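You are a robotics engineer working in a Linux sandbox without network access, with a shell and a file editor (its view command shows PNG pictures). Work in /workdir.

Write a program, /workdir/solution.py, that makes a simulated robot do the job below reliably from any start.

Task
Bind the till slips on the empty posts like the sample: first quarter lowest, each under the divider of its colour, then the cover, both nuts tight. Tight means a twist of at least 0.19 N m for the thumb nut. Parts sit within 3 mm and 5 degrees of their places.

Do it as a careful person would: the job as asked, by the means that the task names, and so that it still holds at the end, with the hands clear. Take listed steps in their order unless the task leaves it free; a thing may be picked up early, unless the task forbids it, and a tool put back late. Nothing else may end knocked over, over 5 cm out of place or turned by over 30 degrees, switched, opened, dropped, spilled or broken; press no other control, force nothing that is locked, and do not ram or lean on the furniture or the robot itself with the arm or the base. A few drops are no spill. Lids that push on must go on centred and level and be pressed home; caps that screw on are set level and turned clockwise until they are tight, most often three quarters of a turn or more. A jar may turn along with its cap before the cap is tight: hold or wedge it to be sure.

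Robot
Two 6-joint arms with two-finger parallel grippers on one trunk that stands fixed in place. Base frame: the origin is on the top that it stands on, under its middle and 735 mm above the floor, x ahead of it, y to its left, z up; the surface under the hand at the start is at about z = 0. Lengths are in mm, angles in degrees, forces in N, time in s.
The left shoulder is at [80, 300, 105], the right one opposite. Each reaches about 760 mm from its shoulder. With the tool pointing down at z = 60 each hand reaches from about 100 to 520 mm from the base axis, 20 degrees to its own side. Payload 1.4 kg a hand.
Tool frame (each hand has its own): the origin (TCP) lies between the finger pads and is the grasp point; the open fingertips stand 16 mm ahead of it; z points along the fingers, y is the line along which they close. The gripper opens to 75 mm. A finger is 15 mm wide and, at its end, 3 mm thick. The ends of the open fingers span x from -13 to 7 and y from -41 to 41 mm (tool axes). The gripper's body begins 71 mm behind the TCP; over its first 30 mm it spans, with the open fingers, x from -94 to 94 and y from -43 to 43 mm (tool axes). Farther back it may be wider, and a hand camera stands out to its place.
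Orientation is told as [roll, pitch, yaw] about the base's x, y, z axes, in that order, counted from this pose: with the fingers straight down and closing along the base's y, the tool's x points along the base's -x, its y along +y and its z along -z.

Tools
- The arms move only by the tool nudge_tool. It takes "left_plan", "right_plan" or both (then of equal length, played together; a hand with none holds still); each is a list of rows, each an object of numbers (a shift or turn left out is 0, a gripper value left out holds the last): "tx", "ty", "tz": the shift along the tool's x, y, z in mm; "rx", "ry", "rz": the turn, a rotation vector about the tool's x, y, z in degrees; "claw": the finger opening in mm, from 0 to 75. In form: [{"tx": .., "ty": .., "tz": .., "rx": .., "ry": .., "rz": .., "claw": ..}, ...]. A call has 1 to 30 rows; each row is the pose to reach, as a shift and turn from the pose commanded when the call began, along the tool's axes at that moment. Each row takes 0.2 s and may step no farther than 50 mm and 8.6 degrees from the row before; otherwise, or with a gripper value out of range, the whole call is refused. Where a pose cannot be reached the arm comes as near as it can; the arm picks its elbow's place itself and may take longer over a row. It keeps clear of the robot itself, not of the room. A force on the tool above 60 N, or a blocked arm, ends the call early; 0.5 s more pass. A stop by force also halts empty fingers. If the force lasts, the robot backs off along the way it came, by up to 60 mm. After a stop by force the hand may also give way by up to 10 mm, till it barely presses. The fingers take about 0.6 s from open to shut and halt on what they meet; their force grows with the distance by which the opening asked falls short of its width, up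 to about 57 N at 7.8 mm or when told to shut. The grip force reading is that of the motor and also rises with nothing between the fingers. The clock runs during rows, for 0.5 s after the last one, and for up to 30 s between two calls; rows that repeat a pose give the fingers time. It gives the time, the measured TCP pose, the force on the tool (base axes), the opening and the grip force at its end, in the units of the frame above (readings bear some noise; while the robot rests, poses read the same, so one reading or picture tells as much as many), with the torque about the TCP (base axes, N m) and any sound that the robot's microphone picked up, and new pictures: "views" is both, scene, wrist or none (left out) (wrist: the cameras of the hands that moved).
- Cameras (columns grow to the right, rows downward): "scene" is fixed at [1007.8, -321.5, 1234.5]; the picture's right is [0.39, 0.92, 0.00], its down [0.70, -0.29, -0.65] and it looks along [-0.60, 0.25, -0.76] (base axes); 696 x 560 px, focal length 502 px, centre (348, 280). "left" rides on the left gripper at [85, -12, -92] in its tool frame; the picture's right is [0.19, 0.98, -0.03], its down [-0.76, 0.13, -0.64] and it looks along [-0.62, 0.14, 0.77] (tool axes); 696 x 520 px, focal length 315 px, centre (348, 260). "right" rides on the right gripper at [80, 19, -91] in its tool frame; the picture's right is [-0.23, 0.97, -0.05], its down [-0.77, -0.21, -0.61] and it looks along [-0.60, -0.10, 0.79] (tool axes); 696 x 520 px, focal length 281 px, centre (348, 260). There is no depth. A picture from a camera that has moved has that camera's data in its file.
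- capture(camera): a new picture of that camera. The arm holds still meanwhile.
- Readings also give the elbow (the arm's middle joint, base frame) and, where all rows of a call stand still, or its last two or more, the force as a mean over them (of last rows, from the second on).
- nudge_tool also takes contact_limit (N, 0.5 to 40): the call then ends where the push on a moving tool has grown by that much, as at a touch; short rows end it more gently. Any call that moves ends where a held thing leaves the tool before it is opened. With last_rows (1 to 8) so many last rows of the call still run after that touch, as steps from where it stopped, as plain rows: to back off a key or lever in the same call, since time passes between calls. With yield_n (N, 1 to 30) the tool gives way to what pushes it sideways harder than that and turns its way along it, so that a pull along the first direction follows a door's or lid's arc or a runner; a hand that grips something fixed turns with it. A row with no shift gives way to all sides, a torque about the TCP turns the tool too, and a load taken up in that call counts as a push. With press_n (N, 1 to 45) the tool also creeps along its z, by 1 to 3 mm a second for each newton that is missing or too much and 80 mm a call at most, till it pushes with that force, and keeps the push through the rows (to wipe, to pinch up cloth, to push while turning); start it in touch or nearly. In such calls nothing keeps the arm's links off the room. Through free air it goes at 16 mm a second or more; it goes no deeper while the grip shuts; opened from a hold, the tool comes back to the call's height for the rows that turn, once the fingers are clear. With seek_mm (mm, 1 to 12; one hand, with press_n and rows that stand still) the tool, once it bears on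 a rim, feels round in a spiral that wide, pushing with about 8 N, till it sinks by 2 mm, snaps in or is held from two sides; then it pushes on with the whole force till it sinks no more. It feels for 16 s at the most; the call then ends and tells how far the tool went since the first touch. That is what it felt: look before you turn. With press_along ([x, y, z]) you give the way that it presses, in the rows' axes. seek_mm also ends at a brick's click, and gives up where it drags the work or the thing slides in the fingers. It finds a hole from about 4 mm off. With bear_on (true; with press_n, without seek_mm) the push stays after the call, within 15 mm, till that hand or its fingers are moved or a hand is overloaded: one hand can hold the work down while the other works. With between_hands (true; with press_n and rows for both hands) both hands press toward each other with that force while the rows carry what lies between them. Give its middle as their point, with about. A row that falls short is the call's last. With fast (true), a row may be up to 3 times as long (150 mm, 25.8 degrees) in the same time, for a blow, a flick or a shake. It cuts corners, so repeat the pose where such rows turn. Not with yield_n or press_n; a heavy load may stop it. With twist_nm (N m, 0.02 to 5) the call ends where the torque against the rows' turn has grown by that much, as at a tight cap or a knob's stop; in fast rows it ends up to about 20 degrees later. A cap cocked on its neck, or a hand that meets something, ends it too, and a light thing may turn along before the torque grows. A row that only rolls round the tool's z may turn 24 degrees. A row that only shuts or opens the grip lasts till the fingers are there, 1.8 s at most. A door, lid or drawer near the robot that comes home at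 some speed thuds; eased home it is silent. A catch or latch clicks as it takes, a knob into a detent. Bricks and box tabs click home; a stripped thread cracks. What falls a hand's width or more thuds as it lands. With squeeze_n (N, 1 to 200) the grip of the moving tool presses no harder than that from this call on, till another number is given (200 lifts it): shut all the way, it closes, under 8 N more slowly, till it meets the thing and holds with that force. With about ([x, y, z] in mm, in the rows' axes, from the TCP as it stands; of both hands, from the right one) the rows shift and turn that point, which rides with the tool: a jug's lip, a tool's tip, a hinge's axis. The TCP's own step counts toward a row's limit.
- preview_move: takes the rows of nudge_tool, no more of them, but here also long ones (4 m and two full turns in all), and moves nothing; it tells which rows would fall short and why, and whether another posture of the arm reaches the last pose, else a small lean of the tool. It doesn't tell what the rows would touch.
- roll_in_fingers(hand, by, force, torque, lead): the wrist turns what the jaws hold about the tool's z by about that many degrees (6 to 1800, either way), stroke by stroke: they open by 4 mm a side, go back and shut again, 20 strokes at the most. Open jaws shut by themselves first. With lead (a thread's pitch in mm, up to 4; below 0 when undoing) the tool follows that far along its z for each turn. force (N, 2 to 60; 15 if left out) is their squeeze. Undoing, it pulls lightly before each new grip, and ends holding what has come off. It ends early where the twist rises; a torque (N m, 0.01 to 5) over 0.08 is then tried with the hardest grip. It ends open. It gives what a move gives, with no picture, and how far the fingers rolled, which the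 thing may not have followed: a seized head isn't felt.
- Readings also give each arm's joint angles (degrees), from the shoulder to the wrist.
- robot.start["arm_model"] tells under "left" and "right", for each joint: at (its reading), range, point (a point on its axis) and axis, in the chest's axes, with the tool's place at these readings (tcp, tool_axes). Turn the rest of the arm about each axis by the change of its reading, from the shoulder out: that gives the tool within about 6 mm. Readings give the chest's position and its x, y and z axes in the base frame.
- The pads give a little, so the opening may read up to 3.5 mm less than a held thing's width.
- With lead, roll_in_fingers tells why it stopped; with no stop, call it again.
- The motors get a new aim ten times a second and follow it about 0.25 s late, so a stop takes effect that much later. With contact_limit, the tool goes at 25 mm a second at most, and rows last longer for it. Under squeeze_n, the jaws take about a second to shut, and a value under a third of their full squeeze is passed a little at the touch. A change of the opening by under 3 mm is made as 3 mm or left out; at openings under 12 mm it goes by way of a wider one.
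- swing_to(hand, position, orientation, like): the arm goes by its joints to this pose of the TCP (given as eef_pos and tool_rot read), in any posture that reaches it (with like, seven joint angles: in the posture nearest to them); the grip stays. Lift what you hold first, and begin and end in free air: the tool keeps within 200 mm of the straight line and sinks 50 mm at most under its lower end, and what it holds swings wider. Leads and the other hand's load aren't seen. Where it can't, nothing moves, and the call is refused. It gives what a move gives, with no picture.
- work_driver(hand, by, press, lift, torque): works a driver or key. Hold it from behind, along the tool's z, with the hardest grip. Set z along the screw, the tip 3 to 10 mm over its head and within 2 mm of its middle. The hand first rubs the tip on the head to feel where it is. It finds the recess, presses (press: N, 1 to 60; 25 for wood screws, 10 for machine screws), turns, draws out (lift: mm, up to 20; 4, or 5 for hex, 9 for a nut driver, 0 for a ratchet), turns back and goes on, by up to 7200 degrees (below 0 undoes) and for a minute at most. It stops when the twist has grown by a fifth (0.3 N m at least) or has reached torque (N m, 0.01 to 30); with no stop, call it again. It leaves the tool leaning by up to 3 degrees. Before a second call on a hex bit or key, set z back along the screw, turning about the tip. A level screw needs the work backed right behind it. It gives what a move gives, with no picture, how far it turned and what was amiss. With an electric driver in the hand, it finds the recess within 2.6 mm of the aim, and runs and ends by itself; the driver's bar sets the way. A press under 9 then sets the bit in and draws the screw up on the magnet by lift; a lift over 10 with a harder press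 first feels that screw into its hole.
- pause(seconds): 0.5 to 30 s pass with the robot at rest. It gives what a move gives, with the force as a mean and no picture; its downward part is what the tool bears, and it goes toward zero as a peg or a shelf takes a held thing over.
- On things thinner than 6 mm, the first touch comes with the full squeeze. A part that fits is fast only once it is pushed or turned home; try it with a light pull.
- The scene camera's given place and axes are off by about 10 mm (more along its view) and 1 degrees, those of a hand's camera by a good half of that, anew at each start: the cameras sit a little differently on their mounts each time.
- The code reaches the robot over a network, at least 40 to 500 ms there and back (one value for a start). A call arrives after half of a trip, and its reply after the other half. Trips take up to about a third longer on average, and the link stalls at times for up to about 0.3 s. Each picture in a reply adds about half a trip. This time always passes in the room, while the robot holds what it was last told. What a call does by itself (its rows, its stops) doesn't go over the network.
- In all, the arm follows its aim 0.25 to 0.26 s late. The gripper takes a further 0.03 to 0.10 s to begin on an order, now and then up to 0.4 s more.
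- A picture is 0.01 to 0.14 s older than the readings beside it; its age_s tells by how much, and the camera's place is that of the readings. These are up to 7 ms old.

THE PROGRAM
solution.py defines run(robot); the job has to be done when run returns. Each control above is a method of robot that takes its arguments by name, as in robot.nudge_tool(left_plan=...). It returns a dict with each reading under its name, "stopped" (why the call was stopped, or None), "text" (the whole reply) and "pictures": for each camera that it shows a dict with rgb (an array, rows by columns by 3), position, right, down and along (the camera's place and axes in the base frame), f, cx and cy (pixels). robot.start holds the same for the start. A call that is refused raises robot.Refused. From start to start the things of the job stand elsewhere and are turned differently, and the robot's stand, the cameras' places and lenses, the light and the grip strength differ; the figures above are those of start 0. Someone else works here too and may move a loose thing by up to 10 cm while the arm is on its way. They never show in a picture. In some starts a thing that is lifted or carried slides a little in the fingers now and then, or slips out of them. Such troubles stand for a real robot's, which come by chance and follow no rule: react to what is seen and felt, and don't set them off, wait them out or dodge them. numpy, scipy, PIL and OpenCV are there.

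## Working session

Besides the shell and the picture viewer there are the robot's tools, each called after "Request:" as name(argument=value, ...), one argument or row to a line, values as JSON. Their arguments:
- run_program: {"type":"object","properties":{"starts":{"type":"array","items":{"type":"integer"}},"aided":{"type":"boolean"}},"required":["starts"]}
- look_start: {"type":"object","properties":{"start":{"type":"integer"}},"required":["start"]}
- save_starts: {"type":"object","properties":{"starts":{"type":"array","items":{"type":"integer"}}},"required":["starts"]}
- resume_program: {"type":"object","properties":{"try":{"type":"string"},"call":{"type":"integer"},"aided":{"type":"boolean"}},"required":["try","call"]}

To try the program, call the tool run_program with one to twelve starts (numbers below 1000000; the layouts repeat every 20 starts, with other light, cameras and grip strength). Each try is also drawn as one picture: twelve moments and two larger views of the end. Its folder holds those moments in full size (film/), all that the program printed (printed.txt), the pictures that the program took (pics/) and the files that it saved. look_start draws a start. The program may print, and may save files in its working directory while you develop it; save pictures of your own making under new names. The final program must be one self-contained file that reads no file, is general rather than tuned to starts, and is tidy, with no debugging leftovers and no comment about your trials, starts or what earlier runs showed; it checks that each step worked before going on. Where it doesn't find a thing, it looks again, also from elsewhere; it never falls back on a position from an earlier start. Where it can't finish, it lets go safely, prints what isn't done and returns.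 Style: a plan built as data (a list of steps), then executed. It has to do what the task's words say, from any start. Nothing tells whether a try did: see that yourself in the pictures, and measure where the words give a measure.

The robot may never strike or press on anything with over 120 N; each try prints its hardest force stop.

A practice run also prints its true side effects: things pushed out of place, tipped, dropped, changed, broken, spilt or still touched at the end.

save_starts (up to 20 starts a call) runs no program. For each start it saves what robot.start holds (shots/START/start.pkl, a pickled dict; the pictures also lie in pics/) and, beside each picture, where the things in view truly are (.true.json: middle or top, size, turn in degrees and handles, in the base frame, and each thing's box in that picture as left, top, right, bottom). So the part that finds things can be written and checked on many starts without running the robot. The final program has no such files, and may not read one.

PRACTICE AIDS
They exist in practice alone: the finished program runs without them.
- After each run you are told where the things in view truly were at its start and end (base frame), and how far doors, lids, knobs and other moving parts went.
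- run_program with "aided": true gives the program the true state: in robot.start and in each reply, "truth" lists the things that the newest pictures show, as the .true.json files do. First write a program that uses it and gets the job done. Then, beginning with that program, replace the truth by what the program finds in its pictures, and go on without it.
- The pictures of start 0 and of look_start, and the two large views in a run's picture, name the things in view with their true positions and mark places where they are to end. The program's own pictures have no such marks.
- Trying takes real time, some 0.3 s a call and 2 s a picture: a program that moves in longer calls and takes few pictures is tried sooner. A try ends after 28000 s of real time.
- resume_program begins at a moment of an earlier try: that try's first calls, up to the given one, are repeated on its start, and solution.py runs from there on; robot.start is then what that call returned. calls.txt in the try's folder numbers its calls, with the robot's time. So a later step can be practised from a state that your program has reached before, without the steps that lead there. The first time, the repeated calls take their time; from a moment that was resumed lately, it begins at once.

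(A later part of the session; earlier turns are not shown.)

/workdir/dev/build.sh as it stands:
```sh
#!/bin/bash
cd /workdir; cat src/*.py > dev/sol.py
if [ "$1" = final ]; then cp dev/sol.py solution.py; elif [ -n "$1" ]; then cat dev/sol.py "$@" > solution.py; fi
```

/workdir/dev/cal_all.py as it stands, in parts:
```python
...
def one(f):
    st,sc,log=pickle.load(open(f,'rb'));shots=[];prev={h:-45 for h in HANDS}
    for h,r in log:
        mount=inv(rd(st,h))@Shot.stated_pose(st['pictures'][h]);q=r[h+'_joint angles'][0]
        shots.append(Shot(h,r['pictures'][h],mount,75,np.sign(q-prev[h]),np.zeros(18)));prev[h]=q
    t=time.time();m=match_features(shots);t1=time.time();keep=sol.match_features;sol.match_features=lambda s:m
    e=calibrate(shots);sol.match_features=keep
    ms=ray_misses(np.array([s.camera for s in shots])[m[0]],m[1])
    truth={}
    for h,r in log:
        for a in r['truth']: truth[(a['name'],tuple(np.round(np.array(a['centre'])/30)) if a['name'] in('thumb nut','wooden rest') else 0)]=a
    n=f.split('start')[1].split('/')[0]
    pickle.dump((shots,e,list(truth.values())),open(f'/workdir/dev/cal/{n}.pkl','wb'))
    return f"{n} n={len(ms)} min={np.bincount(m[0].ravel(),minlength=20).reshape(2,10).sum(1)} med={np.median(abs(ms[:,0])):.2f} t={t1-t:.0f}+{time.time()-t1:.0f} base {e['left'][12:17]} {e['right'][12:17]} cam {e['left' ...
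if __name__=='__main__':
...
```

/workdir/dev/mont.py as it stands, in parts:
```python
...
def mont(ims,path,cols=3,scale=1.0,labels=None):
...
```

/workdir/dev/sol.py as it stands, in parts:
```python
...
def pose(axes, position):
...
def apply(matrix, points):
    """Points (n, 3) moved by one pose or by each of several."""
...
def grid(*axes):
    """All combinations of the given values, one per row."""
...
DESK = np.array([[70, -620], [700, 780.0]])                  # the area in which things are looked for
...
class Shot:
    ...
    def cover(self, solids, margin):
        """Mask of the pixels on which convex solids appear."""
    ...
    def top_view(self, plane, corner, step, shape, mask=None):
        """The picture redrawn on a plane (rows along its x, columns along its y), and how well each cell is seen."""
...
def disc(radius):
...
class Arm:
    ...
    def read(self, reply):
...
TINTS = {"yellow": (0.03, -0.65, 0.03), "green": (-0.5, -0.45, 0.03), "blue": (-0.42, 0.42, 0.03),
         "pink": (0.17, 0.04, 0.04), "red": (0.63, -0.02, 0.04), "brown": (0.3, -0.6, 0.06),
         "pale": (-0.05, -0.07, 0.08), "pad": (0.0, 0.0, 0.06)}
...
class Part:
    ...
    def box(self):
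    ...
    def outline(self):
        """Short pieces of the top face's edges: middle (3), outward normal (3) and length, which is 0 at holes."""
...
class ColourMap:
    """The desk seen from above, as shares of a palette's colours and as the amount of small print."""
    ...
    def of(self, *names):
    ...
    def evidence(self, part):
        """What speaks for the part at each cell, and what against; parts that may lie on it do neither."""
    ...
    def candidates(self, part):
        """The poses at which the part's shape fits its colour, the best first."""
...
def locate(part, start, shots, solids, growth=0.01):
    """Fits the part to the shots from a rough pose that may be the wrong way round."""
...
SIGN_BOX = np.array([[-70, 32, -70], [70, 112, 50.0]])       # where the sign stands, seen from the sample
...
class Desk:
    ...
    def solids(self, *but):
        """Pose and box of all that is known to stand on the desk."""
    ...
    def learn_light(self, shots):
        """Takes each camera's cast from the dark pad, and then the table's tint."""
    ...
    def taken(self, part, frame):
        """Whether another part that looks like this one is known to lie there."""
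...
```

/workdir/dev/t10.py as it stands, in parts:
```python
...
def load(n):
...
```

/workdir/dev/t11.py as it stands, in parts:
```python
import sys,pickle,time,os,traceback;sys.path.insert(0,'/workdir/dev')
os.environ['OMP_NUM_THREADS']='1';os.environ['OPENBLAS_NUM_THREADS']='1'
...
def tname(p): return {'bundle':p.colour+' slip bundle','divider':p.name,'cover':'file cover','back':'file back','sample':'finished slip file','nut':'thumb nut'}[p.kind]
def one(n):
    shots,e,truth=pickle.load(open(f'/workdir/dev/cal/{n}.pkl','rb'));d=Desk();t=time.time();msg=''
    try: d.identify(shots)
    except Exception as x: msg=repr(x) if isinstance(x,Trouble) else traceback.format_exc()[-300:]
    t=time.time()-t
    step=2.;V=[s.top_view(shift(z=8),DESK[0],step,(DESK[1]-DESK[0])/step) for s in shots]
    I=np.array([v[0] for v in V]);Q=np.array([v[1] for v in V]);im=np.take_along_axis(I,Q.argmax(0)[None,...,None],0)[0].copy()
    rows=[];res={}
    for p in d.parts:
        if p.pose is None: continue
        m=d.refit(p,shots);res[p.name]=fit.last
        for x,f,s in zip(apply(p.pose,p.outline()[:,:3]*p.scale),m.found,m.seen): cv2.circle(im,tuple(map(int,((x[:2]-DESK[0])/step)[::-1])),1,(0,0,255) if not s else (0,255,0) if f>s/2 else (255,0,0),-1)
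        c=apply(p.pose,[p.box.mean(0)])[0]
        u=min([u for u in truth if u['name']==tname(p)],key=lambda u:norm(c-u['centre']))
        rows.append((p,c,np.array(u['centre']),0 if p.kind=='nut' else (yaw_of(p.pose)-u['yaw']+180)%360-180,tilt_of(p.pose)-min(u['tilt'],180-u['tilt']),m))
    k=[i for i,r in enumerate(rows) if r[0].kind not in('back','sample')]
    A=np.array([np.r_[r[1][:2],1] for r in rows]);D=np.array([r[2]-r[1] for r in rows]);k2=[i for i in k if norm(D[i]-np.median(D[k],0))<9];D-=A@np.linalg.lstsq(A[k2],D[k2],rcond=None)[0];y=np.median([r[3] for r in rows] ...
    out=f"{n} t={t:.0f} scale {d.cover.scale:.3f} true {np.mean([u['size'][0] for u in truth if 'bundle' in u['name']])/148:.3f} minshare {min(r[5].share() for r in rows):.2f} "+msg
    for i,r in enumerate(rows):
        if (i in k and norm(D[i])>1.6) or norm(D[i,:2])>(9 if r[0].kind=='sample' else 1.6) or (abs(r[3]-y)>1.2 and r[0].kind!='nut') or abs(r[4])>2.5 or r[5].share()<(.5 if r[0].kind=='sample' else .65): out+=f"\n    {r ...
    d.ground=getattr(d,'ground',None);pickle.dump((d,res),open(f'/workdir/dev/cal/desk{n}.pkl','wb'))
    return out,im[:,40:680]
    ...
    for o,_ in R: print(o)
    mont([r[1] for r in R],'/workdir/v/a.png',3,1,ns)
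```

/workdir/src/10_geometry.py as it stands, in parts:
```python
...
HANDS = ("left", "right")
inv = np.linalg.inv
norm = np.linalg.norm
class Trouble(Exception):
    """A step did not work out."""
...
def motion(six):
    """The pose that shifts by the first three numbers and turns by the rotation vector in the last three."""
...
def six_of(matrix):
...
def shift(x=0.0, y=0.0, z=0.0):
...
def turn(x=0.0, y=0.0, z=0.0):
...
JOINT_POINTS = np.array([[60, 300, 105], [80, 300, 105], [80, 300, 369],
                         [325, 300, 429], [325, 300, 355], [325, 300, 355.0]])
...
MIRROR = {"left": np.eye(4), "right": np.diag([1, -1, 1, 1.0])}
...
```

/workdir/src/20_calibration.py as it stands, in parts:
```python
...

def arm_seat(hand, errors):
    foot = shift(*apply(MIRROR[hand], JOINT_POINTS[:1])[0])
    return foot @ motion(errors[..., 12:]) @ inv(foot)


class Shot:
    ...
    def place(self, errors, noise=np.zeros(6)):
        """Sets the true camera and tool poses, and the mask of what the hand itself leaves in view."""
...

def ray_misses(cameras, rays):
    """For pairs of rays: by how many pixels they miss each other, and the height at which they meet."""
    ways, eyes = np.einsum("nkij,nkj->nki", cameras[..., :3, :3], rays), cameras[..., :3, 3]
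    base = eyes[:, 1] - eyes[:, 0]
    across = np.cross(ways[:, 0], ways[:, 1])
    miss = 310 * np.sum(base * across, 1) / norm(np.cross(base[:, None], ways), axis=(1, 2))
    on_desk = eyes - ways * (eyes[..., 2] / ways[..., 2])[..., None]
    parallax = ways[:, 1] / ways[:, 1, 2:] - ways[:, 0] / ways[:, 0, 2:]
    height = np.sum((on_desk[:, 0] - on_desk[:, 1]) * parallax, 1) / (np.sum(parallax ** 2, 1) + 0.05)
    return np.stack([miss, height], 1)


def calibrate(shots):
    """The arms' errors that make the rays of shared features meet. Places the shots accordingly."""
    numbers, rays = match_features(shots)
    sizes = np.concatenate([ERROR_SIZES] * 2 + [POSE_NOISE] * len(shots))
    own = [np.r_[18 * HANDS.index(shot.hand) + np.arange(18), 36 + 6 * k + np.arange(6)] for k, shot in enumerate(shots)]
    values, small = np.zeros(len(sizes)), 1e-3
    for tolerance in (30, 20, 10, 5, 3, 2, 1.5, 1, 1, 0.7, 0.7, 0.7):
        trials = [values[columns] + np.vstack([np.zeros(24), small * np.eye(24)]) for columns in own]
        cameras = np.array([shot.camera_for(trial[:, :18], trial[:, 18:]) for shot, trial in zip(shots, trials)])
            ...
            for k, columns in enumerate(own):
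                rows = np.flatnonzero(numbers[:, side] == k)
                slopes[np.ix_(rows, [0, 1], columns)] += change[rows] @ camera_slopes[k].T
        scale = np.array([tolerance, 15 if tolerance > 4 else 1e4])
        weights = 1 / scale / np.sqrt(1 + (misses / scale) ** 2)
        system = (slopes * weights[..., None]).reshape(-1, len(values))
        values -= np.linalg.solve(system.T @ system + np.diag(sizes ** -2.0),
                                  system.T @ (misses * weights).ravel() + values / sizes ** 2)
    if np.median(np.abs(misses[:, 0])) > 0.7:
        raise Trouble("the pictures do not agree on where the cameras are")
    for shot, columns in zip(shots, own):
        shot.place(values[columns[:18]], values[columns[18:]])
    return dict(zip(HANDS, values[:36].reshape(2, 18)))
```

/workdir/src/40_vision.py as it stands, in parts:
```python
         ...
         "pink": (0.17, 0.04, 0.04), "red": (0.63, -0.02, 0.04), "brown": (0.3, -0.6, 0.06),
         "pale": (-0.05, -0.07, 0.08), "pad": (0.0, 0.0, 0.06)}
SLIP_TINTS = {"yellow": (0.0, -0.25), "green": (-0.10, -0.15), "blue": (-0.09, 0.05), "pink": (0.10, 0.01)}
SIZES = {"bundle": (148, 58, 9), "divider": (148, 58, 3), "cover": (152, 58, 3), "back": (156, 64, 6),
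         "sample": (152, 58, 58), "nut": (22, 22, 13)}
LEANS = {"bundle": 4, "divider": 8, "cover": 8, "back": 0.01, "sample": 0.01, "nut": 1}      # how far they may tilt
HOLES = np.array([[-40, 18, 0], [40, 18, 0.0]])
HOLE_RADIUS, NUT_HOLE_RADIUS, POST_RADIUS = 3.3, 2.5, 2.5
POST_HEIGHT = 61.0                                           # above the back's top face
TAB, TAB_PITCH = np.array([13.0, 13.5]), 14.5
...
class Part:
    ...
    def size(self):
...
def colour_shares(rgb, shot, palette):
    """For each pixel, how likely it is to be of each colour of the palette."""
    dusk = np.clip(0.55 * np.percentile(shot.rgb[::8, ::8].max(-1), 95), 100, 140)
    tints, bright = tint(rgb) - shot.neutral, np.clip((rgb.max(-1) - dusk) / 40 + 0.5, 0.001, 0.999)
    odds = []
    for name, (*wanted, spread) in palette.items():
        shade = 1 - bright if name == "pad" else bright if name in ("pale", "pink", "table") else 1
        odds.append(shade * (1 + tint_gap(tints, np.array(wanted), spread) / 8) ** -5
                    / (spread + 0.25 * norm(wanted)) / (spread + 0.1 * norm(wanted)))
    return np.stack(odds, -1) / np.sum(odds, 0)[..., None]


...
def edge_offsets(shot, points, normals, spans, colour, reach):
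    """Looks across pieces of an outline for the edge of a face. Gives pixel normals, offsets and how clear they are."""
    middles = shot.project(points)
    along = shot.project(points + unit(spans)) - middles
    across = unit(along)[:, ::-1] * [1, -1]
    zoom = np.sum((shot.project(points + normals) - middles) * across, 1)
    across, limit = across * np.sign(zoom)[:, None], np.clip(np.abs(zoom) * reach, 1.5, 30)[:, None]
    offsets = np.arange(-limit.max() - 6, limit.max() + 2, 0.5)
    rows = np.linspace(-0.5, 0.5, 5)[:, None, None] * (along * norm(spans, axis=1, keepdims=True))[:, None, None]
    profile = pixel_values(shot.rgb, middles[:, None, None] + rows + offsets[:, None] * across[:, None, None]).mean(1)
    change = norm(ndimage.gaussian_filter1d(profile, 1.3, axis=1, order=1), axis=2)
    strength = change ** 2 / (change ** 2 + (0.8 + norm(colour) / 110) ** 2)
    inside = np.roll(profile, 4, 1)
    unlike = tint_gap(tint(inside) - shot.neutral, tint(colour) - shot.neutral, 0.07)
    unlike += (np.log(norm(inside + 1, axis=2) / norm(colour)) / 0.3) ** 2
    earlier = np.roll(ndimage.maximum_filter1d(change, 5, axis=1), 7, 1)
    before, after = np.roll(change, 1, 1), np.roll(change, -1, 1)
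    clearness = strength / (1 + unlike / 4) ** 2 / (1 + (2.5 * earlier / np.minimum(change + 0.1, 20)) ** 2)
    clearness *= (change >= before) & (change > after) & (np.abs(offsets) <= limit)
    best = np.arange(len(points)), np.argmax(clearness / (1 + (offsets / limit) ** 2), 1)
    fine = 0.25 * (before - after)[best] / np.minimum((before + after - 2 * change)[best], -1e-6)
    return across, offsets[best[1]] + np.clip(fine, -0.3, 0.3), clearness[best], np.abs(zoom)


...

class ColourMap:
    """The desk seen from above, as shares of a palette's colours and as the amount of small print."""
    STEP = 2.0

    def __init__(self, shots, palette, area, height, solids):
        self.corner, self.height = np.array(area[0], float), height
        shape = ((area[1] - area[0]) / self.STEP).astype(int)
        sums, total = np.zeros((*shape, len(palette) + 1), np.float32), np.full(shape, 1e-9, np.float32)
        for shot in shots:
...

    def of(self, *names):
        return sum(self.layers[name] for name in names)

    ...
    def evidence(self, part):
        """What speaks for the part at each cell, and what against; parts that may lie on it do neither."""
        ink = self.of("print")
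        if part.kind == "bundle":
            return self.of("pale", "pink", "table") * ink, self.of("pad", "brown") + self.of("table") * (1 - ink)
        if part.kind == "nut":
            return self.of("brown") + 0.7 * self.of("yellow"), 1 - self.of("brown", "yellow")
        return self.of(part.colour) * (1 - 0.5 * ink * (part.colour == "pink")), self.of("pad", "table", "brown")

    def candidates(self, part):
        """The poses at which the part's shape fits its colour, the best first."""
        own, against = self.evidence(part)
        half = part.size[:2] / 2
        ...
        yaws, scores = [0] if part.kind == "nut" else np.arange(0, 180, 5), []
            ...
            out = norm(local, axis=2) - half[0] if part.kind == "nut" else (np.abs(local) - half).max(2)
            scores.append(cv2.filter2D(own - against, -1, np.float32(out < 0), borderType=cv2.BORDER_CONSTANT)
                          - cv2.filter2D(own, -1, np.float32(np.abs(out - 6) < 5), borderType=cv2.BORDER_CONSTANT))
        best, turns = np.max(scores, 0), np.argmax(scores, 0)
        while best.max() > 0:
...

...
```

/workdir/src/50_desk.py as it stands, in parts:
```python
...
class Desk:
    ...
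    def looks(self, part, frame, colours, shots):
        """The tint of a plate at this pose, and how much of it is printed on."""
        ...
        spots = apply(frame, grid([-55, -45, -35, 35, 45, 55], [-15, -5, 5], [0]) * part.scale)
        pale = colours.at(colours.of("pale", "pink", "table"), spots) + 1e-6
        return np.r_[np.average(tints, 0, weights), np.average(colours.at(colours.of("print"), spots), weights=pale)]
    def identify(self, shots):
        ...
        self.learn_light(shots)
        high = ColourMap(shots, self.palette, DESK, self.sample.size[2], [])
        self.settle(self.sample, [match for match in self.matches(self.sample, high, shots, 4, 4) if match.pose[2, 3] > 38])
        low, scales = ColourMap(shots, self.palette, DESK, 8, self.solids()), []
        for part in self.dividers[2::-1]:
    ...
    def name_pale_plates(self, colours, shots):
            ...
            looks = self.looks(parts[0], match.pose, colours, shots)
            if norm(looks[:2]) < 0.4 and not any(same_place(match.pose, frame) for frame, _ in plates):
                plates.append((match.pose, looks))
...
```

```bash
cd /workdir && python3 - <<'E'
s=open('dev/t11.py').read()
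s=s.replace("    k=[i for i,r in","    if len(rows)<5: return f'{n} {msg}',im[:,40:680]\n    k=[i for i,r in")
open('dev/t11.py','w').write(s)
E
python3 dev/t11.py | cut -c1-200 | head -70
```

```text
100 t=9 scale 0.992 true 0.993 minshare 0.48 Trouble('not all the bundles and dividers are to be seen')
    sample [-4.8  0.9  7.6] yaw -0.4 tilt 0.0 share 0.48
101 t=10 scale 0.964 true 0.959 minshare 0.61 
102 t=11 scale 1.033 true 1.034 minshare 0.56 
103 t=10 scale 0.942 true 0.939 minshare 0.56 
104 t=8 scale 1.059 true 1.061 minshare 0.51 Trouble('not all the bundles and dividers are to be seen')
105 t=11 scale 1.038 true 1.034 minshare 0.51 
    back [ 3.5  1.  32.8] yaw 0.1 tilt 0.0 share 0.85
    green divider [-2.4  0.2  0.7] yaw -0.2 tilt -1.4 share 0.92
    blue divider [1.9 0.5 0.2] yaw 0.5 tilt 0.6 share 0.98
    pink divider [-5.5  0.3 -0.4] yaw 0.0 tilt -0.5 share 0.87
    yellow bundle [5.9 0.7 0.4] yaw 0.1 tilt 1.3 share 0.82
    green bundle [11.7 -0.4  0.8] yaw -0.2 tilt 0.4 share 0.95
    blue bundle [-6.5 -0.8 -0.2] yaw -179.7 tilt 0.8 share 0.51
    cover [-1.5 -0.6 -0.6] yaw -0.3 tilt -2.5 share 0.66
    second nut [ 2.4  0.6 -0.1] yaw -1.6 tilt 1.4 share 0.97
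106 t=9 scale 1.070 true 1.068 minshare 0.48 Trouble('not all the bundles and dividers are to be seen')
    sample [-0.5  0.9  7.6] yaw 0.2 tilt 0.0 share 0.48
107 t=9 scale 0.975 true 0.973 minshare 0.48 Trouble('not all the bundles and dividers are to be seen')
    sample [-0.   0.8  9. ] yaw -0.1 tilt 0.0 share 0.48
108 t=9 scale 0.951 true 0.953 minshare 0.58 Trouble('the second nut is not to be seen')
109 t=10 scale 1.052 true 1.054 minshare 0.57 
110 t=11 scale 1.078 true 1.068 minshare 0.56 
    back [ 1.7  0.2 32.9] yaw 0.3 tilt 0.0 share 0.80
111 t=10 scale 0.953 true 0.946 minshare 0.52 
    yellow bundle [-15.1 -83.9  -0.3] yaw -174.8 tilt 1.0 share 0.89
    pink bundle [75.2  3.  -0.5] yaw 0.4 tilt 1.0 share 0.63
    cover [-0.1  0.1  0.1] yaw 0.7 tilt 1.7 share 0.62
112 t=11 scale 1.015 true 1.014 minshare 0.60 
    cover [-0.6 -0.1 -0.1] yaw 0.1 tilt -1.0 share 0.61
113 t=10 scale 0.936 true 0.932 minshare 0.54 
114 t=9 scale 1.039 true 1.041 minshare 0.63 Trouble('not all the bundles and dividers are to be seen')
115 t=10 scale 0.987 true 0.980 minshare 0.60 
    green bundle [0.1 0.4 1.9] yaw 0.0 tilt 1.0 share 0.95
116 Trouble('the sample is not to be seen')
117 t=10 scale 0.985 true 0.980 minshare 0.53 
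    cover [ 0.  -0.1  0.6] yaw -0.6 tilt 1.3 share 0.64
118 t=9 scale 1.067 true 1.068 minshare 0.43 Trouble('not all the bundles and dividers are to be seen')
    sample [-0.2  0.9  7.3] yaw -0.6 tilt 0.0 share 0.43
    cover [-0.3 -0.4 -0.2] yaw 0.1 tilt 1.4 share 0.62
119 t=8 scale 0.954 true 0.953 minshare 0.50 Trouble('not all the bundles and dividers are to be seen')
    blue divider [ 0.3 -0.3  1.8] yaw -0.4 tilt 0.7 share 1.00
```

```bash
cd /workdir && cat > /tmp/f.py <<'E'
import sys,pickle;sys.path.insert(0,'/workdir/dev')
from sol import *
from mont import mont
ims=[]
for n in map(int,sys.argv[2:]):
    shots,e,truth=pickle.load(open(f'/workdir/dev/cal/{n}.pkl','rb'));d,_=pickle.load(open(f'/workdir/dev/cal/desk{n}.pkl','rb'));d.learn_light(shots)
    if sys.argv[1]=='b':
        p=d.bundles[0];p.tint=np.array(TINTS['pale'][:2])
        for x in d.bundles+d.dividers[3:]: x.pose=None
    elif sys.argv[1]=='n': p=d.nuts[1]
    else: p=d.sample
    c=ColourMap(shots,d.palette,DESK,8,[(d.sample.pose,d.sample.box),(d.sample.pose,SIGN_BOX)]) if p is not d.sample else ColourMap(shots,d.palette,DESK,58,[])
    own,ag=c.evidence(p);im=np.ascontiguousarray((np.dstack([ag*.5,own*.6,c.of('print')*.6])*255).clip(0,255).astype(np.uint8))
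    for k,f in enumerate(islice((s for s in c.candidates(p) if not d.taken(p,s)),8)):
        m=locate(p,f,shots,d.solids(p),4 if p is d.sample else .01)
        for F,col in((f,(255,255,0)),(m.pose,(255,255,255))):
            q=cv2.convexHull(((apply(F,grid(*p.box.T))[:,:2]-DESK[0])[:,::-1]/2).astype(np.int32));cv2.polylines(im,[q],True,col)
        cv2.putText(im,f'{k}:{m.score:.2f}',tuple(map(int,q.mean((0,1))-[25,0])),0,.45,(255,255,255))
    ims.append(im[:,40:680])
mont(ims,'/workdir/v/a.png',2,1.2,sys.argv[2:])
E
python3 /tmp/f.py b 100 104 106 111 114 119
```

```text
(no output)
```

View /workdir/v/a.png

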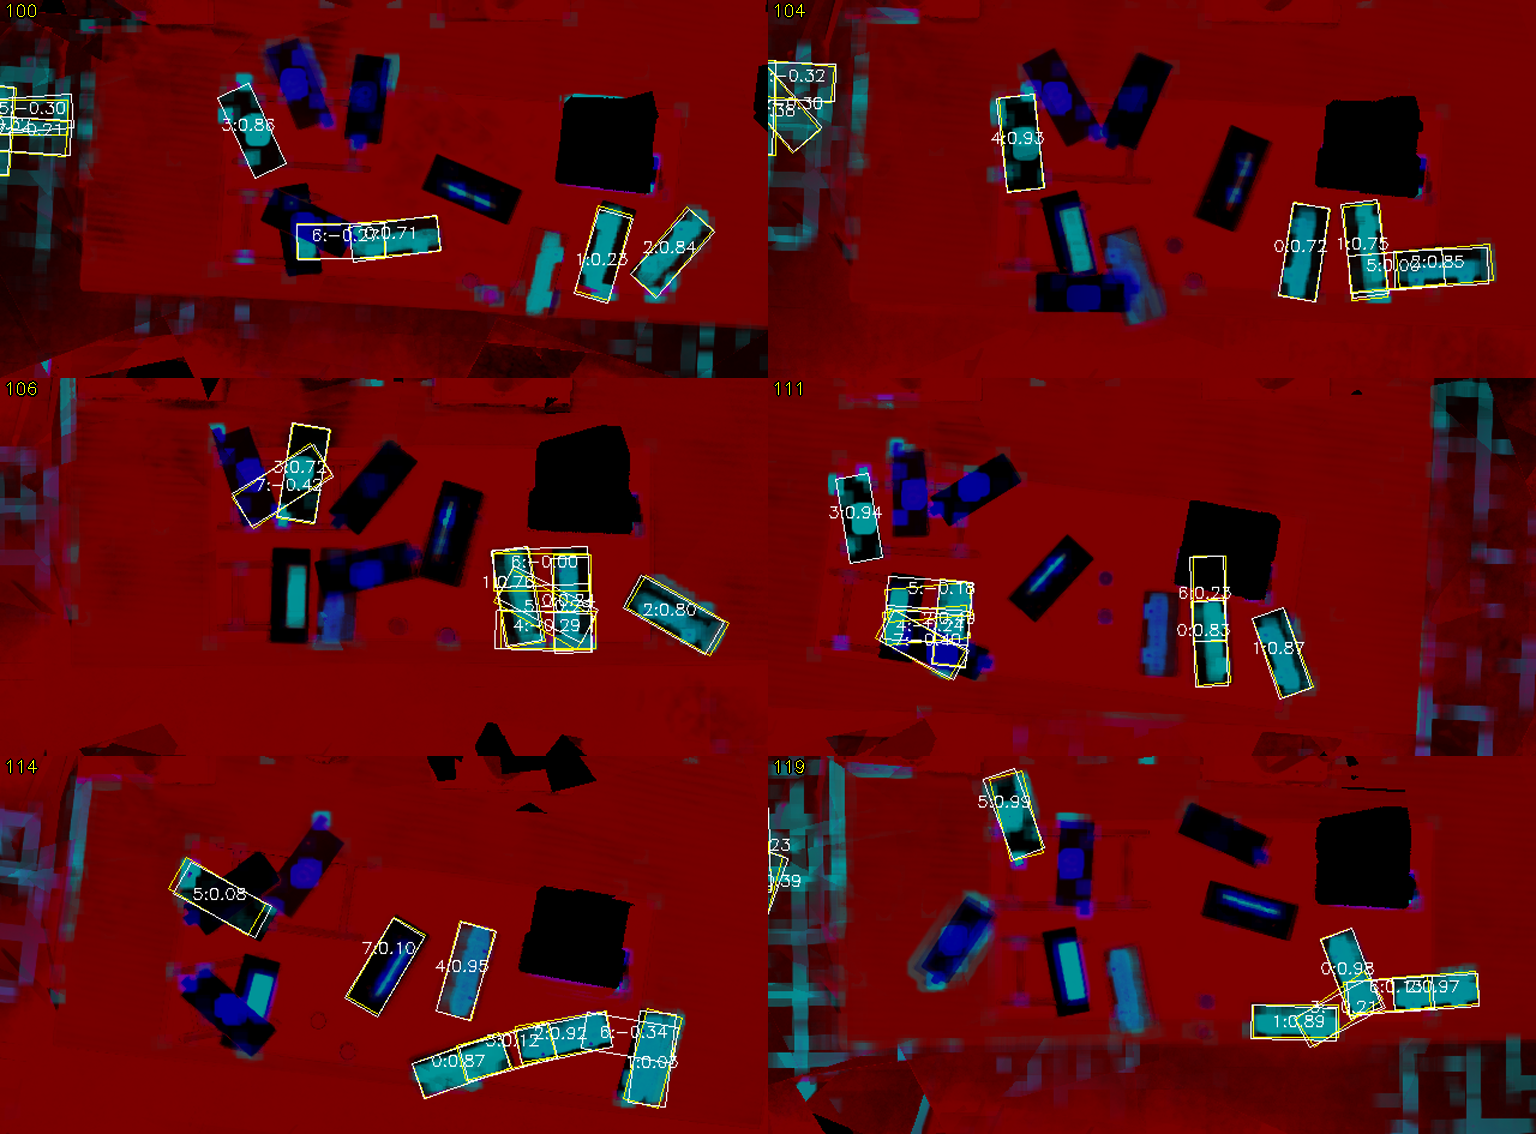

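```bash
cd /workdir && python3 - <<'E'
s=open('src/40_vision.py').read()
s=s.replace('''"pale": (-0.05, -0.07, 0.08), "pad"''','''"pale": (-0.06, -0.04, 0.07), "cream": (0.0, -0.28, 0.04), "pad"''').replace('("pale", "pink", "table") else 1','("pale", "pink", "cream", "table") else 1')
a=s.index('class ColourMap');b=s.index('    def of(self')
s=s[:a]+'''def directions(layers, softness):
    """Where a picture has edges: the cosine and sine of twice their angle, fading for faint ones."""
    down, right = (cv2.Sobel(np.float32(layers), -1, k, 1 - k).reshape(*layers.shape[:2], -1) / 8 for k in (0, 1))
    return np.stack([np.sum(down ** 2 - right ** 2, 2), np.sum(2 * down * right, 2)]) / (
        np.sum(down ** 2 + right ** 2, 2) + softness ** 2)


def marks(image):
    """Splits a top view at 1 mm a pixel into its plain colours and its print, holes and edges."""
    smooth = cv2.GaussianBlur(image, (0, 0), 0.7)
    plain = cv2.morphologyEx(smooth, cv2.MORPH_CLOSE, disc(2))
    ink = cv2.blur(np.float32((image[..., 1] < 0.85 * plain[..., 1]) & (plain[..., 1] > 120)), (25, 25))
    level = np.float32(smooth.max(2))
    holes = 1 - cv2.blur(level, (4, 4)) / (cv2.erode(level, disc(6) - np.pad(disc(5), 1)) + 1)
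    return plain, np.stack([np.minimum(ink / 0.03, 1), cv2.dilate(np.clip(4 * holes - 0.6, 0, 1), disc(4)),
                            *directions(smooth, 8)], -1)


class TopView:
    """The desk seen from above, as shares of a palette's colours and as marks."""
    STEP = 2.0

    def __init__(self, shots, palette, area, height, solids):
        self.corner, self.height = np.array(area[0], float), height
        names, shape = [*palette, "print", "holes", "cosine", "sine"], ((area[1] - area[0]) / self.STEP).astype(int)
        sums, total = np.zeros((*shape, len(names)), np.float32), np.full(shape, 1e-9, np.float32)
        for shot in shots:
            mask = shot.clear & ~shot.cover([apply(frame, grid(*box.T)) for frame, box in solids], 1)
            image, quality = shot.top_view(shift(z=height), self.corner, self.STEP / 2, 2 * shape, mask)
            seen = quality[::2, ::2] > 0.15
            plain, signs, quality = (layer[::2, ::2][seen] for layer in (*marks(image), quality))
            weights = quality ** 5 * np.where(plain.max(-1) > 252, 0.3, 1)
            sums[seen] += np.c_[colour_shares(plain, shot, palette), signs] * weights[:, None]
            total[seen] += weights
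        self.layers = dict(zip(names, np.moveaxis(sums / total[..., None], -1, 0)))

'''+s[b:]
s=s.replace('''            return self.of("pale", "pink", "table") * ink, self.of("pad", "brown") + self.of("table") * (1 - ink)''','''            return self.of("pale", "pink") * (1 + ink) / 2 + self.of("cream", "table") * ink, self.of("pad", "brown")''')
s=s.replace('''self.of("pad", "table", "brown")''','''self.of("pad", "table", "cream", "brown")''')
a=s.index('            scores.append(cv2.filter2D');b=s.index('        best, turns =')
s=s[:a]+'''            body, rim = out < 0, np.abs(out) < 4
            terms = [(own - against, body / body.sum()), (own, (np.abs(out - 7) < 5) / -body.sum()),
                     *zip((self.of("cosine"), self.of("sine")), directions(out, 0.1) * rim * 2 / rim.sum())]
            holes = np.round(apply(turn(z=yaw), HOLES * part.scale * (part.kind != "nut"))[:, :2] / self.STEP).astype(int)
            pierced = np.max([sum(np.roll(self.of("holes"), way * hole, (0, 1)) for hole in holes) for way in (-1, 1)], 0)
            plain, *shaped = (cv2.filter2D(layer, -1, np.float32(kernel), borderType=cv2.BORDER_CONSTANT)
                              for layer, kernel in terms)
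            scores.append(np.clip(4 * plain, 0, 1) * (plain + sum(shaped) + 0.25 * pierced))
'''+s[b:]
s=s.replace("ColourMap","TopView")
open('src/40_vision.py','w').write(s)
s=open('src/50_desk.py').read()
s=s.replace("ColourMap","TopView").replace('colours.of("pale", "pink", "table")','colours.of("pale", "pink", "cream", "table")').replace("norm(looks[:2]) < 0.4 ","norm(looks[:2]) < 0.5 ")
open('src/50_desk.py','w').write(s)
E
sed -i 's/ColourMap/TopView/g; s/c.of(.print.)\*.6/c.of("holes")+.5*np.hypot(c.of("sine"),c.of("cosine"))/' /tmp/f.py
dev/build.sh;  python3 dev/t11.py | cut -c1-200 | head -70
```

```text
100 t=19 scale 0.995 true 0.993 minshare 0.46 
    sample [-1.9  0.9  8.1] yaw -0.3 tilt 0.0 share 0.46
    blue bundle [ 0.1 -0.2 -0.4] yaw 0.4 tilt 2.5 share 0.81
101 t=19 scale 0.964 true 0.959 minshare 0.61 
102 t=20 scale 1.033 true 1.034 minshare 0.56 
103 t=19 scale 0.942 true 0.939 minshare 0.56 
104 t=20 scale 1.064 true 1.061 minshare 0.55 
105 t=19 scale 1.038 true 1.034 minshare 0.62 
    green bundle [ 0.  -1.9  0.5] yaw -0.3 tilt 0.4 share 0.95
    cover [ 0.1 -0.4 -0.6] yaw -0.3 tilt -2.5 share 0.62
106 t=20 scale 1.071 true 1.068 minshare 0.52 
107 t=19 scale 0.980 true 0.973 minshare 0.51 
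    back [ 1.   0.8 30.7] yaw 0.4 tilt 0.0 share 0.61
    cover [-0.1 -0.7 -1.6] yaw 0.0 tilt 2.5 share 0.60
    first nut [0.5 0.4 0.3] yaw -0.1 tilt 2.7 share 0.85
108 t=19 scale 0.952 true 0.953 minshare 0.57 
109 t=20 scale 1.052 true 1.054 minshare 0.57 
110 t=19 scale 1.078 true 1.068 minshare 0.56 
    back [ 1.7  0.2 32.9] yaw 0.3 tilt 0.0 share 0.80
111 t=18 scale 0.953 true 0.946 minshare 0.52 
    cover [-0.1  0.1  0.2] yaw 0.7 tilt 1.7 share 0.62
112 t=20 scale 1.015 true 1.014 minshare 0.60 
    cover [-0.5 -0.1 -0.1] yaw 0.1 tilt -1.0 share 0.61
113 t=19 scale 0.936 true 0.932 minshare 0.54 
114 t=20 scale 1.040 true 1.041 minshare 0.64 
115 t=19 scale 0.987 true 0.980 minshare 0.60 
    green bundle [0.1 0.4 1.9] yaw 0.0 tilt 1.0 share 0.95
116 t=19 scale 1.068 true 1.061 minshare 0.52 
    green divider [ 0.3 -0.2 -1.7] yaw -0.6 tilt 0.5 share 0.83
    yellow bundle [-0.3 -2.   3.8] yaw 0.0 tilt 1.9 share 0.81
    green bundle [-1.3 -0.9  5.4] yaw -0.4 tilt 0.6 share 0.88
    pink bundle [-0.3 -1.2  3.7] yaw -0.1 tilt 1.4 share 0.82
    first nut [-0.3 -0.8  3.2] yaw 2.1 tilt 2.0 share 0.90
    second nut [-0.9 -0.5  2.5] yaw 2.1 tilt 1.2 share 0.84
117 t=19 scale 0.985 true 0.980 minshare 0.53 
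    cover [ 0.  -0.1  0.6] yaw -0.6 tilt 1.4 share 0.64
118 t=20 scale 1.069 true 1.068 minshare 0.43 
    sample [-0.5  0.5  6.9] yaw -0.8 tilt 0.0 share 0.43
    back [ 1.2  1.2 33.8] yaw -0.0 tilt 0.0 share 0.80
    cover [-0.3 -0.6  0. ] yaw 0.1 tilt 1.4 share 0.62
119 t=18 scale 0.957 true 0.953 minshare 0.50 
    green divider [ 0.8 -2.   1.1] yaw 0.0 tilt 0.2 share 0.94
    blue divider [-1.   0.5  2. ] yaw -0.6 tilt 0.4 share 0.99
    pink divider [-0.3 -0.8  2. ] yaw 0.2 tilt -0.9 share 0.98
    green bundle [-0.6  2.  -0.1] yaw -0.7 tilt 0.4 share 0.99
```

```bash
cd /workdir && cat > /tmp/g.py <<'E'
import sys,pickle;sys.path.insert(0,'/workdir/dev')
from sol import *
from t11 import tname
np.set_printoptions(precision=2,suppress=True,linewidth=200)
R={}
for n in range(100,120):
    shots,e,truth=pickle.load(open(f'/workdir/dev/cal/{n}.pkl','rb'));d,res=pickle.load(open(f'/workdir/dev/cal/desk{n}.pkl','rb'))
    C=[];D=[]
    for p in d.parts[2:]:
        c=apply(p.pose,[p.box.mean(0)])[0];u=min([u for u in truth if u['name']==tname(p)],key=lambda u:norm(c-u['centre']));C.append(c);D.append(c-u['centre'])
    C=np.array(C);D=np.array(D);A=np.c_[C[:,:2]-[400,150],np.ones(len(C))];w=np.linalg.lstsq(A,D[:,2],rcond=None)[0]
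    print(n,'tilt',np.degrees(w[:2]),'z %.1f'%w[2],'rms %.1f'%np.std(D[:,2]-A@w),'bundle normals',np.degrees(-np.mean([p.pose[:2,2] for p in d.bundles],0)),'back-bundle z %.1f'%((d.back.pose[2,3]-np.mean([p.pose[2,3]+(d.back.pose[:2,3]-p.pose[:2,3])@w[:2] for p in d.bundles]))/d.back.scale))
    for p in d.parts:
        k,r,c,z=res[p.name];o=p.outline()[k.astype(int)]
        for oo,rr,cc in zip(o,r,c):
            if cc>.15:
                out=oo[:2]@oo[3:5]>0
                key=(p.kind,'hole' if oo[6]==0 else 'rim' if p.kind=='nut' else ('' if out else 'label ')+str(oo[3:5]));R.setdefault(key,[]).append(rr)
print({k:round(float(np.median(v)),2) for k,v in R.items()})
E
python3 /tmp/g.py
```

```text
100 tilt [-1.28  0.11] z -6.6 rms 0.3 bundle normals [-1.13  0.53] back-bundle z -4.6
101 tilt [-1.18 -0.03] z -5.6 rms 0.3 bundle normals [-1.16  0.09] back-bundle z -4.1
102 tilt [-1.05  0.11] z -6.3 rms 0.2 bundle normals [-1.28 -0.76] back-bundle z -3.5
103 tilt [-0.42 -0.07] z -3.3 rms 0.3 bundle normals [-1.32 -0.63] back-bundle z -3.9
104 tilt [-0.8   0.06] z -3.1 rms 0.4 bundle normals [-0.81 -1.29] back-bundle z -3.7
105 tilt [-0.99 -0.18] z -6.0 rms 0.3 bundle normals [-1.18 -0.49] back-bundle z -3.8
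106 tilt [-0.91  0.04] z -5.1 rms 0.3 bundle normals [-1.19 -0.77] back-bundle z -3.0
107 tilt [-1.29  0.06] z -7.7 rms 0.7 bundle normals [-1.29  0.2 ] back-bundle z -4.4
108 tilt [-1.04 -0.08] z -6.1 rms 0.3 bundle normals [-1.23 -0.95] back-bundle z -3.7
109 tilt [-1.13  0.03] z -5.1 rms 0.2 bundle normals [-1.43  0.22] back-bundle z -4.0
110 tilt [-0.94 -0.14] z -7.2 rms 0.2 bundle normals [-1.42 -0.05] back-bundle z -3.2
111 tilt [-0.82  0.04] z -4.6 rms 0.3 bundle normals [-0.95 -0.31] back-bundle z -4.9
112 tilt [-0.32 -0.01] z -3.6 rms 0.4 bundle normals [-0.62  0.24] back-bundle z -4.3
113 tilt [-1.03  0.1 ] z -5.1 rms 0.4 bundle normals [-0.91 -0.6 ] back-bundle z -3.7
114 tilt [-0.8  -0.13] z -6.3 rms 0.2 bundle normals [-0.53 -1.03] back-bundle z -3.6
115 tilt [-0.91  0.34] z -4.4 rms 0.4 bundle normals [-0.86  0.16] back-bundle z -4.2
116 tilt [-0.89 -0.1 ] z -5.8 rms 0.5 bundle normals [-0.96 -0.92] back-bundle z -3.0
117 tilt [-0.88  0.01] z -4.5 rms 0.3 bundle normals [-0.91 -0.79] back-bundle z -3.1
118 tilt [-1.08 -0.17] z -5.0 rms 0.2 bundle normals [-1.35 -0.23] back-bundle z -4.2
119 tilt [-1.04  0.01] z -5.4 rms 0.3 bundle normals [-0.54 -1.08] back-bundle z -4.6
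{('sample', '[1. 0.]'): -0.27, ('sample', '[0. 1.]'): -0.07, ('sample', '[-1.  0.]'): -0.21, ('sample', '[ 0. -1.]'): -0.07, ('sample', 'label [-1.  0.]'): -0.34, ('sample', 'label [ 0. -1.]'): -0.19, ('sample', 'label [1. 0.]'): -0.25, ('sample', 'label [0. 1.]'): -0.59, ('back', '[1. 0.]'): -0.44, ('back', '[0. 1.]'): -0.43, ('back', '[-1.  0.]'): -0.24, ('back', '[ 0. -1.]'): -0.23, ('divider', '[1. 0.]'): -0.12, ('divider', '[0. 1.]'): 0.06, ('divider', '[-1.  0.]'): -0.1, ('divider', '[ 0. -1.]'): 0.06, ('divider', 'label [ 0. -1.]'): 0.36, ('divider', 'hole'): 0.41, ('divider', 'label [0. 1.]'): 0.11, ('bundle', '[1. 0.]'): -0.04, ('bundle', '[0. 1.]'): 0.11, ('bundle', '[-1.  0.]'): -0.04, ('bundle', '[ 0. -1.]'): 0.11, ('bundle', 'hole'): 0.47, ('cover', '[1. 0.]'): -0.2, ('cover', '[0. 1.]'): -0.1, ('cover', '[-1.  0.]'): -0.21, ('cover', '[ 0. -1.]'): -0.03, ('cover', 'label [ 0. -1.]'): -0.43, ('cover', 'label [1. 0.]'): -0.5, ('cover', 'hole'): 0.35, ('cover', 'label [-1.  0.]'): -0.55, ('cover', 'label [0. 1.]'): -0.73, ('nut', 'rim'): 0.12, ('nut', 'hole'): 0.18}
```

```bash
cd /workdir && python3 - <<'E'
s=open('src/20_calibration.py').read()
a=s.index('def ray_misses');b=s.index('def calibrate')
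s=s[:a]+'''def meeting(cameras, rays):
    """For pairs of rays: by how many pixels they miss each other, where they meet, and their parallax."""
    ways, eyes = np.einsum("nkij,nkj->nki", cameras[..., :3, :3], rays), cameras[..., :3, 3]
    base = eyes[:, 1] - eyes[:, 0]
    miss = 310 * np.sum(base * np.cross(ways[:, 0], ways[:, 1]), 1) / norm(np.cross(base[:, None], ways), axis=(1, 2))
    slants = ways / ways[..., 2:]
    on_desk, parallax = eyes - slants * eyes[..., 2:], slants[:, 1] - slants[:, 0]
    height = np.sum((on_desk[:, 0] - on_desk[:, 1]) * parallax, 1) / (np.sum(parallax ** 2, 1) + 0.01)
    return miss, on_desk.mean(1) + slants.mean(1) * height[:, None], norm(parallax, axis=1)


def ray_misses(cameras, rays):
    miss, points, _ = meeting(cameras, rays)
    return np.stack([miss, points[:, 2]], 1)


def levelling(points):
    """The motion that sorts points on flat things into level layers, the table's at height 0."""
    def sharpness(tilt):
        counts = np.histogram(apply(turn(*tilt), points)[:, 2], 400, (-50, 50))[0]
        return np.sum(ndimage.gaussian_filter1d(counts.astype(float), 2.5) ** 2)

    best = np.zeros(2)
    for step in (0.2, 0.03):
        best = max(best + step * grid(range(-12, 13), range(-12, 13)), key=sharpness)
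    return shift(z=-np.percentile(apply(turn(*best), points)[:, 2], 20)) @ turn(*best)


'''+s[b:]
a=s.index('    if np.median(np.abs(misses[:, 0]))')
s=s[:a]+'''    miss, points, parallax = meeting(pairs, rays)
    if np.median(np.abs(miss)) > 0.7:
        raise Trouble("the pictures do not agree on where the cameras are")
    level, errors = levelling(points[(np.abs(miss) < 0.7) & (parallax > 0.3)]), dict(zip(HANDS, values[:36].reshape(2, 18)))
    for hand in HANDS:
        errors[hand][12:] = six_of(inv(arm_foot(hand)) @ level @ arm_seat(hand, errors[hand]) @ arm_foot(hand))
    for shot, columns in zip(shots, own):
        shot.place(errors[shot.hand], values[columns[18:]])
    return errors


'''
s=s.replace('''def arm_seat(hand, errors):
    foot = shift(*apply(MIRROR[hand], JOINT_POINTS[:1])[0])
    return foot @ motion(errors[..., 12:]) @ inv(foot)''','''def arm_foot(hand):
    return shift(*apply(MIRROR[hand], JOINT_POINTS[:1])[0])


def arm_seat(hand, errors):
    return arm_foot(hand) @ motion(errors[..., 12:]) @ inv(arm_foot(hand))''')
open('src/20_calibration.py','w').write(s)
s=open('src/40_vision.py').read()
s=s.replace('''    change = norm(ndimage.gaussian_filter1d(profile, 1.3, axis=1, order=1), axis=2)
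''','''    light = colour.max() / 2.2 * (profile / colour.max()) ** 2.2
    change = norm(ndimage.gaussian_filter1d(light, 1.3, axis=1, order=1), axis=2)
''').replace('"back": (156, 64, 6)','"back": (156, 64, 5)').replace('(152, 58, 58)','(152, 58, 56)').replace('= 3.3, 2.5, 2.5','= 3.0, 2.5, 2.5').replace('POST_HEIGHT = 61.0','POST_HEIGHT = 62.0')
open('src/40_vision.py','w').write(s)
s=open('src/50_desk.py').read()
s=s.replace("DESK, self.sample.size[2], [])","DESK, 60, [])").replace("DESK, 8, self","DESK, 12, self")
open('src/50_desk.py','w').write(s)
s=open('dev/cal_all.py').read()
s=s.replace("base {e['left'][12:17]} {e['right'][12:17]} cam {e['left'][6:12]} {e['right'][6:12]}","")
open('dev/cal_all.py','w').write(s)
E
dev/build.sh; python3 dev/cal_all.py | cut -d' ' -f1,5,6 | tr '\n' ' '; python3 dev/t11.py | cut -c1-200 | head -70;python3 /tmp/g.py
```

```text
100 med=0.12 t=5+1 101 med=0.10 t=5+1 102 med=0.11 t=5+1 103 med=0.12 t=5+1 104 med=0.11 t=5+1 105 med=0.10 t=4+1 106 med=0.10 t=4+1 107 med=0.11 t=4+1 108 med=0.11 t=6+1 109 med=0.11 t=4+1 110 med=0.11 t=5+1 111 med=0.10 t=5+1 112 med=0.13 t=5+1 113 med=0.10 t=5+1 114 med=0.11 t=5+1 115 med=0.10 t=5+1 116 med=0.11 t=5+1 117 med=0.11 t=5+1 118 med=0.09 t=5+1 119 med=0.09 t=5+1 100 t=20 scale 0.990 true 0.993 minshare 0.63 
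101 t=20 scale 0.961 true 0.959 minshare 0.60 
102 t=20 scale 1.030 true 1.034 minshare 0.59 
103 t=20 scale 0.939 true 0.939 minshare 0.62 
104 t=21 scale 1.058 true 1.061 minshare 0.67 
105 t=21 scale 1.033 true 1.034 minshare 0.68 
    green bundle [-0.1 -1.8  0.5] yaw -0.2 tilt -0.3 share 0.97
106 t=20 scale 1.064 true 1.068 minshare 0.65 
107 t=18 scale 0.969 true 0.973 minshare 0.64 Trouble('the second nut is not to be seen')
108 t=21 scale 0.949 true 0.953 minshare 0.63 
109 t=20 scale 1.048 true 1.054 minshare 0.66 
110 t=19 scale 1.072 true 1.068 minshare 0.62 
111 t=20 scale 0.946 true 0.946 minshare 0.59 
112 t=22 scale 1.011 true 1.014 minshare 0.62 
113 t=20 scale 0.932 true 0.932 minshare 0.62 
114 t=20 scale 1.037 true 1.041 minshare 0.65 
115 t=21 scale 0.984 true 0.980 minshare 0.66 
    green bundle [0.  0.3 1.6] yaw 0.0 tilt 1.1 share 0.95
116 t=20 scale 1.060 true 1.061 minshare 0.62 
    yellow bundle [-0.3 -1.4  1.9] yaw -0.1 tilt 0.2 share 1.00
    green bundle [-1.  -0.5  2.1] yaw -0.4 tilt 0.0 share 1.00
    pink bundle [-0.4 -0.9  1.8] yaw 0.0 tilt 0.2 share 1.00
    second nut [-0.6 -0.3  1.5] yaw 2.0 tilt 0.7 share 0.86
117 t=19 scale 0.981 true 0.980 minshare 0.60 
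118 t=20 scale 1.064 true 1.068 minshare 0.54 
119 t=18 scale 0.955 true 0.953 minshare 0.61 
    green divider [ 0.5 -1.9  0.9] yaw 0.0 tilt -0.1 share 0.96
    green bundle [-0.5  2.  -0.7] yaw -0.7 tilt 0.2 share 0.99
100 tilt [-0.03  0.15] z -12.3 rms 0.2 bundle normals [0.1  0.13] back-bundle z -4.4
101 tilt [-0.36  1.  ] z -2.6 rms 0.3 bundle normals [-0.21  1.18] back-bundle z -4.0
102 tilt [-0.52  0.39] z -7.5 rms 0.3 bundle normals [-0.61 -0.47] back-bundle z -3.3
103 tilt [0.59 0.45] z -1.6 rms 0.3 bundle normals [-0.38 -0.28] back-bundle z -4.0
104 tilt [0.27 0.31] z -6.4 rms 0.3 bundle normals [ 0.3  -0.54] back-bundle z -3.3
105 tilt [-0.46  0.11] z -10.5 rms 0.3 bundle normals [-0.43 -0.36] back-bundle z -3.4
106 tilt [0.45 0.26] z -4.2 rms 0.3 bundle normals [ 0.4  -0.45] back-bundle z -3.0Traceback (most recent call last):
  File "/tmp/g.py", line 10, in <module>
    c=apply(p.pose,[p.box.mean(0)])[0];u=min([u for u in truth if u['name']==tname(p)],key=lambda u:norm(c-u['centre']));C.append(c);D.append(c-u['centre'])
      ~~~~~^^^^^^^^^^^^^^^^^^^^^^^^
  File "/workdir/dev/sol.py", line 58, in apply
    return np.asarray(points, float) @ np.swapaxes(matrix[..., :3, :3], -1, -2) + matrix[..., None, :3, 3]
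                                                   ~~~~~~^^^^^^^^^^^^^
TypeError: 'NoneType' object is not subscriptable
```

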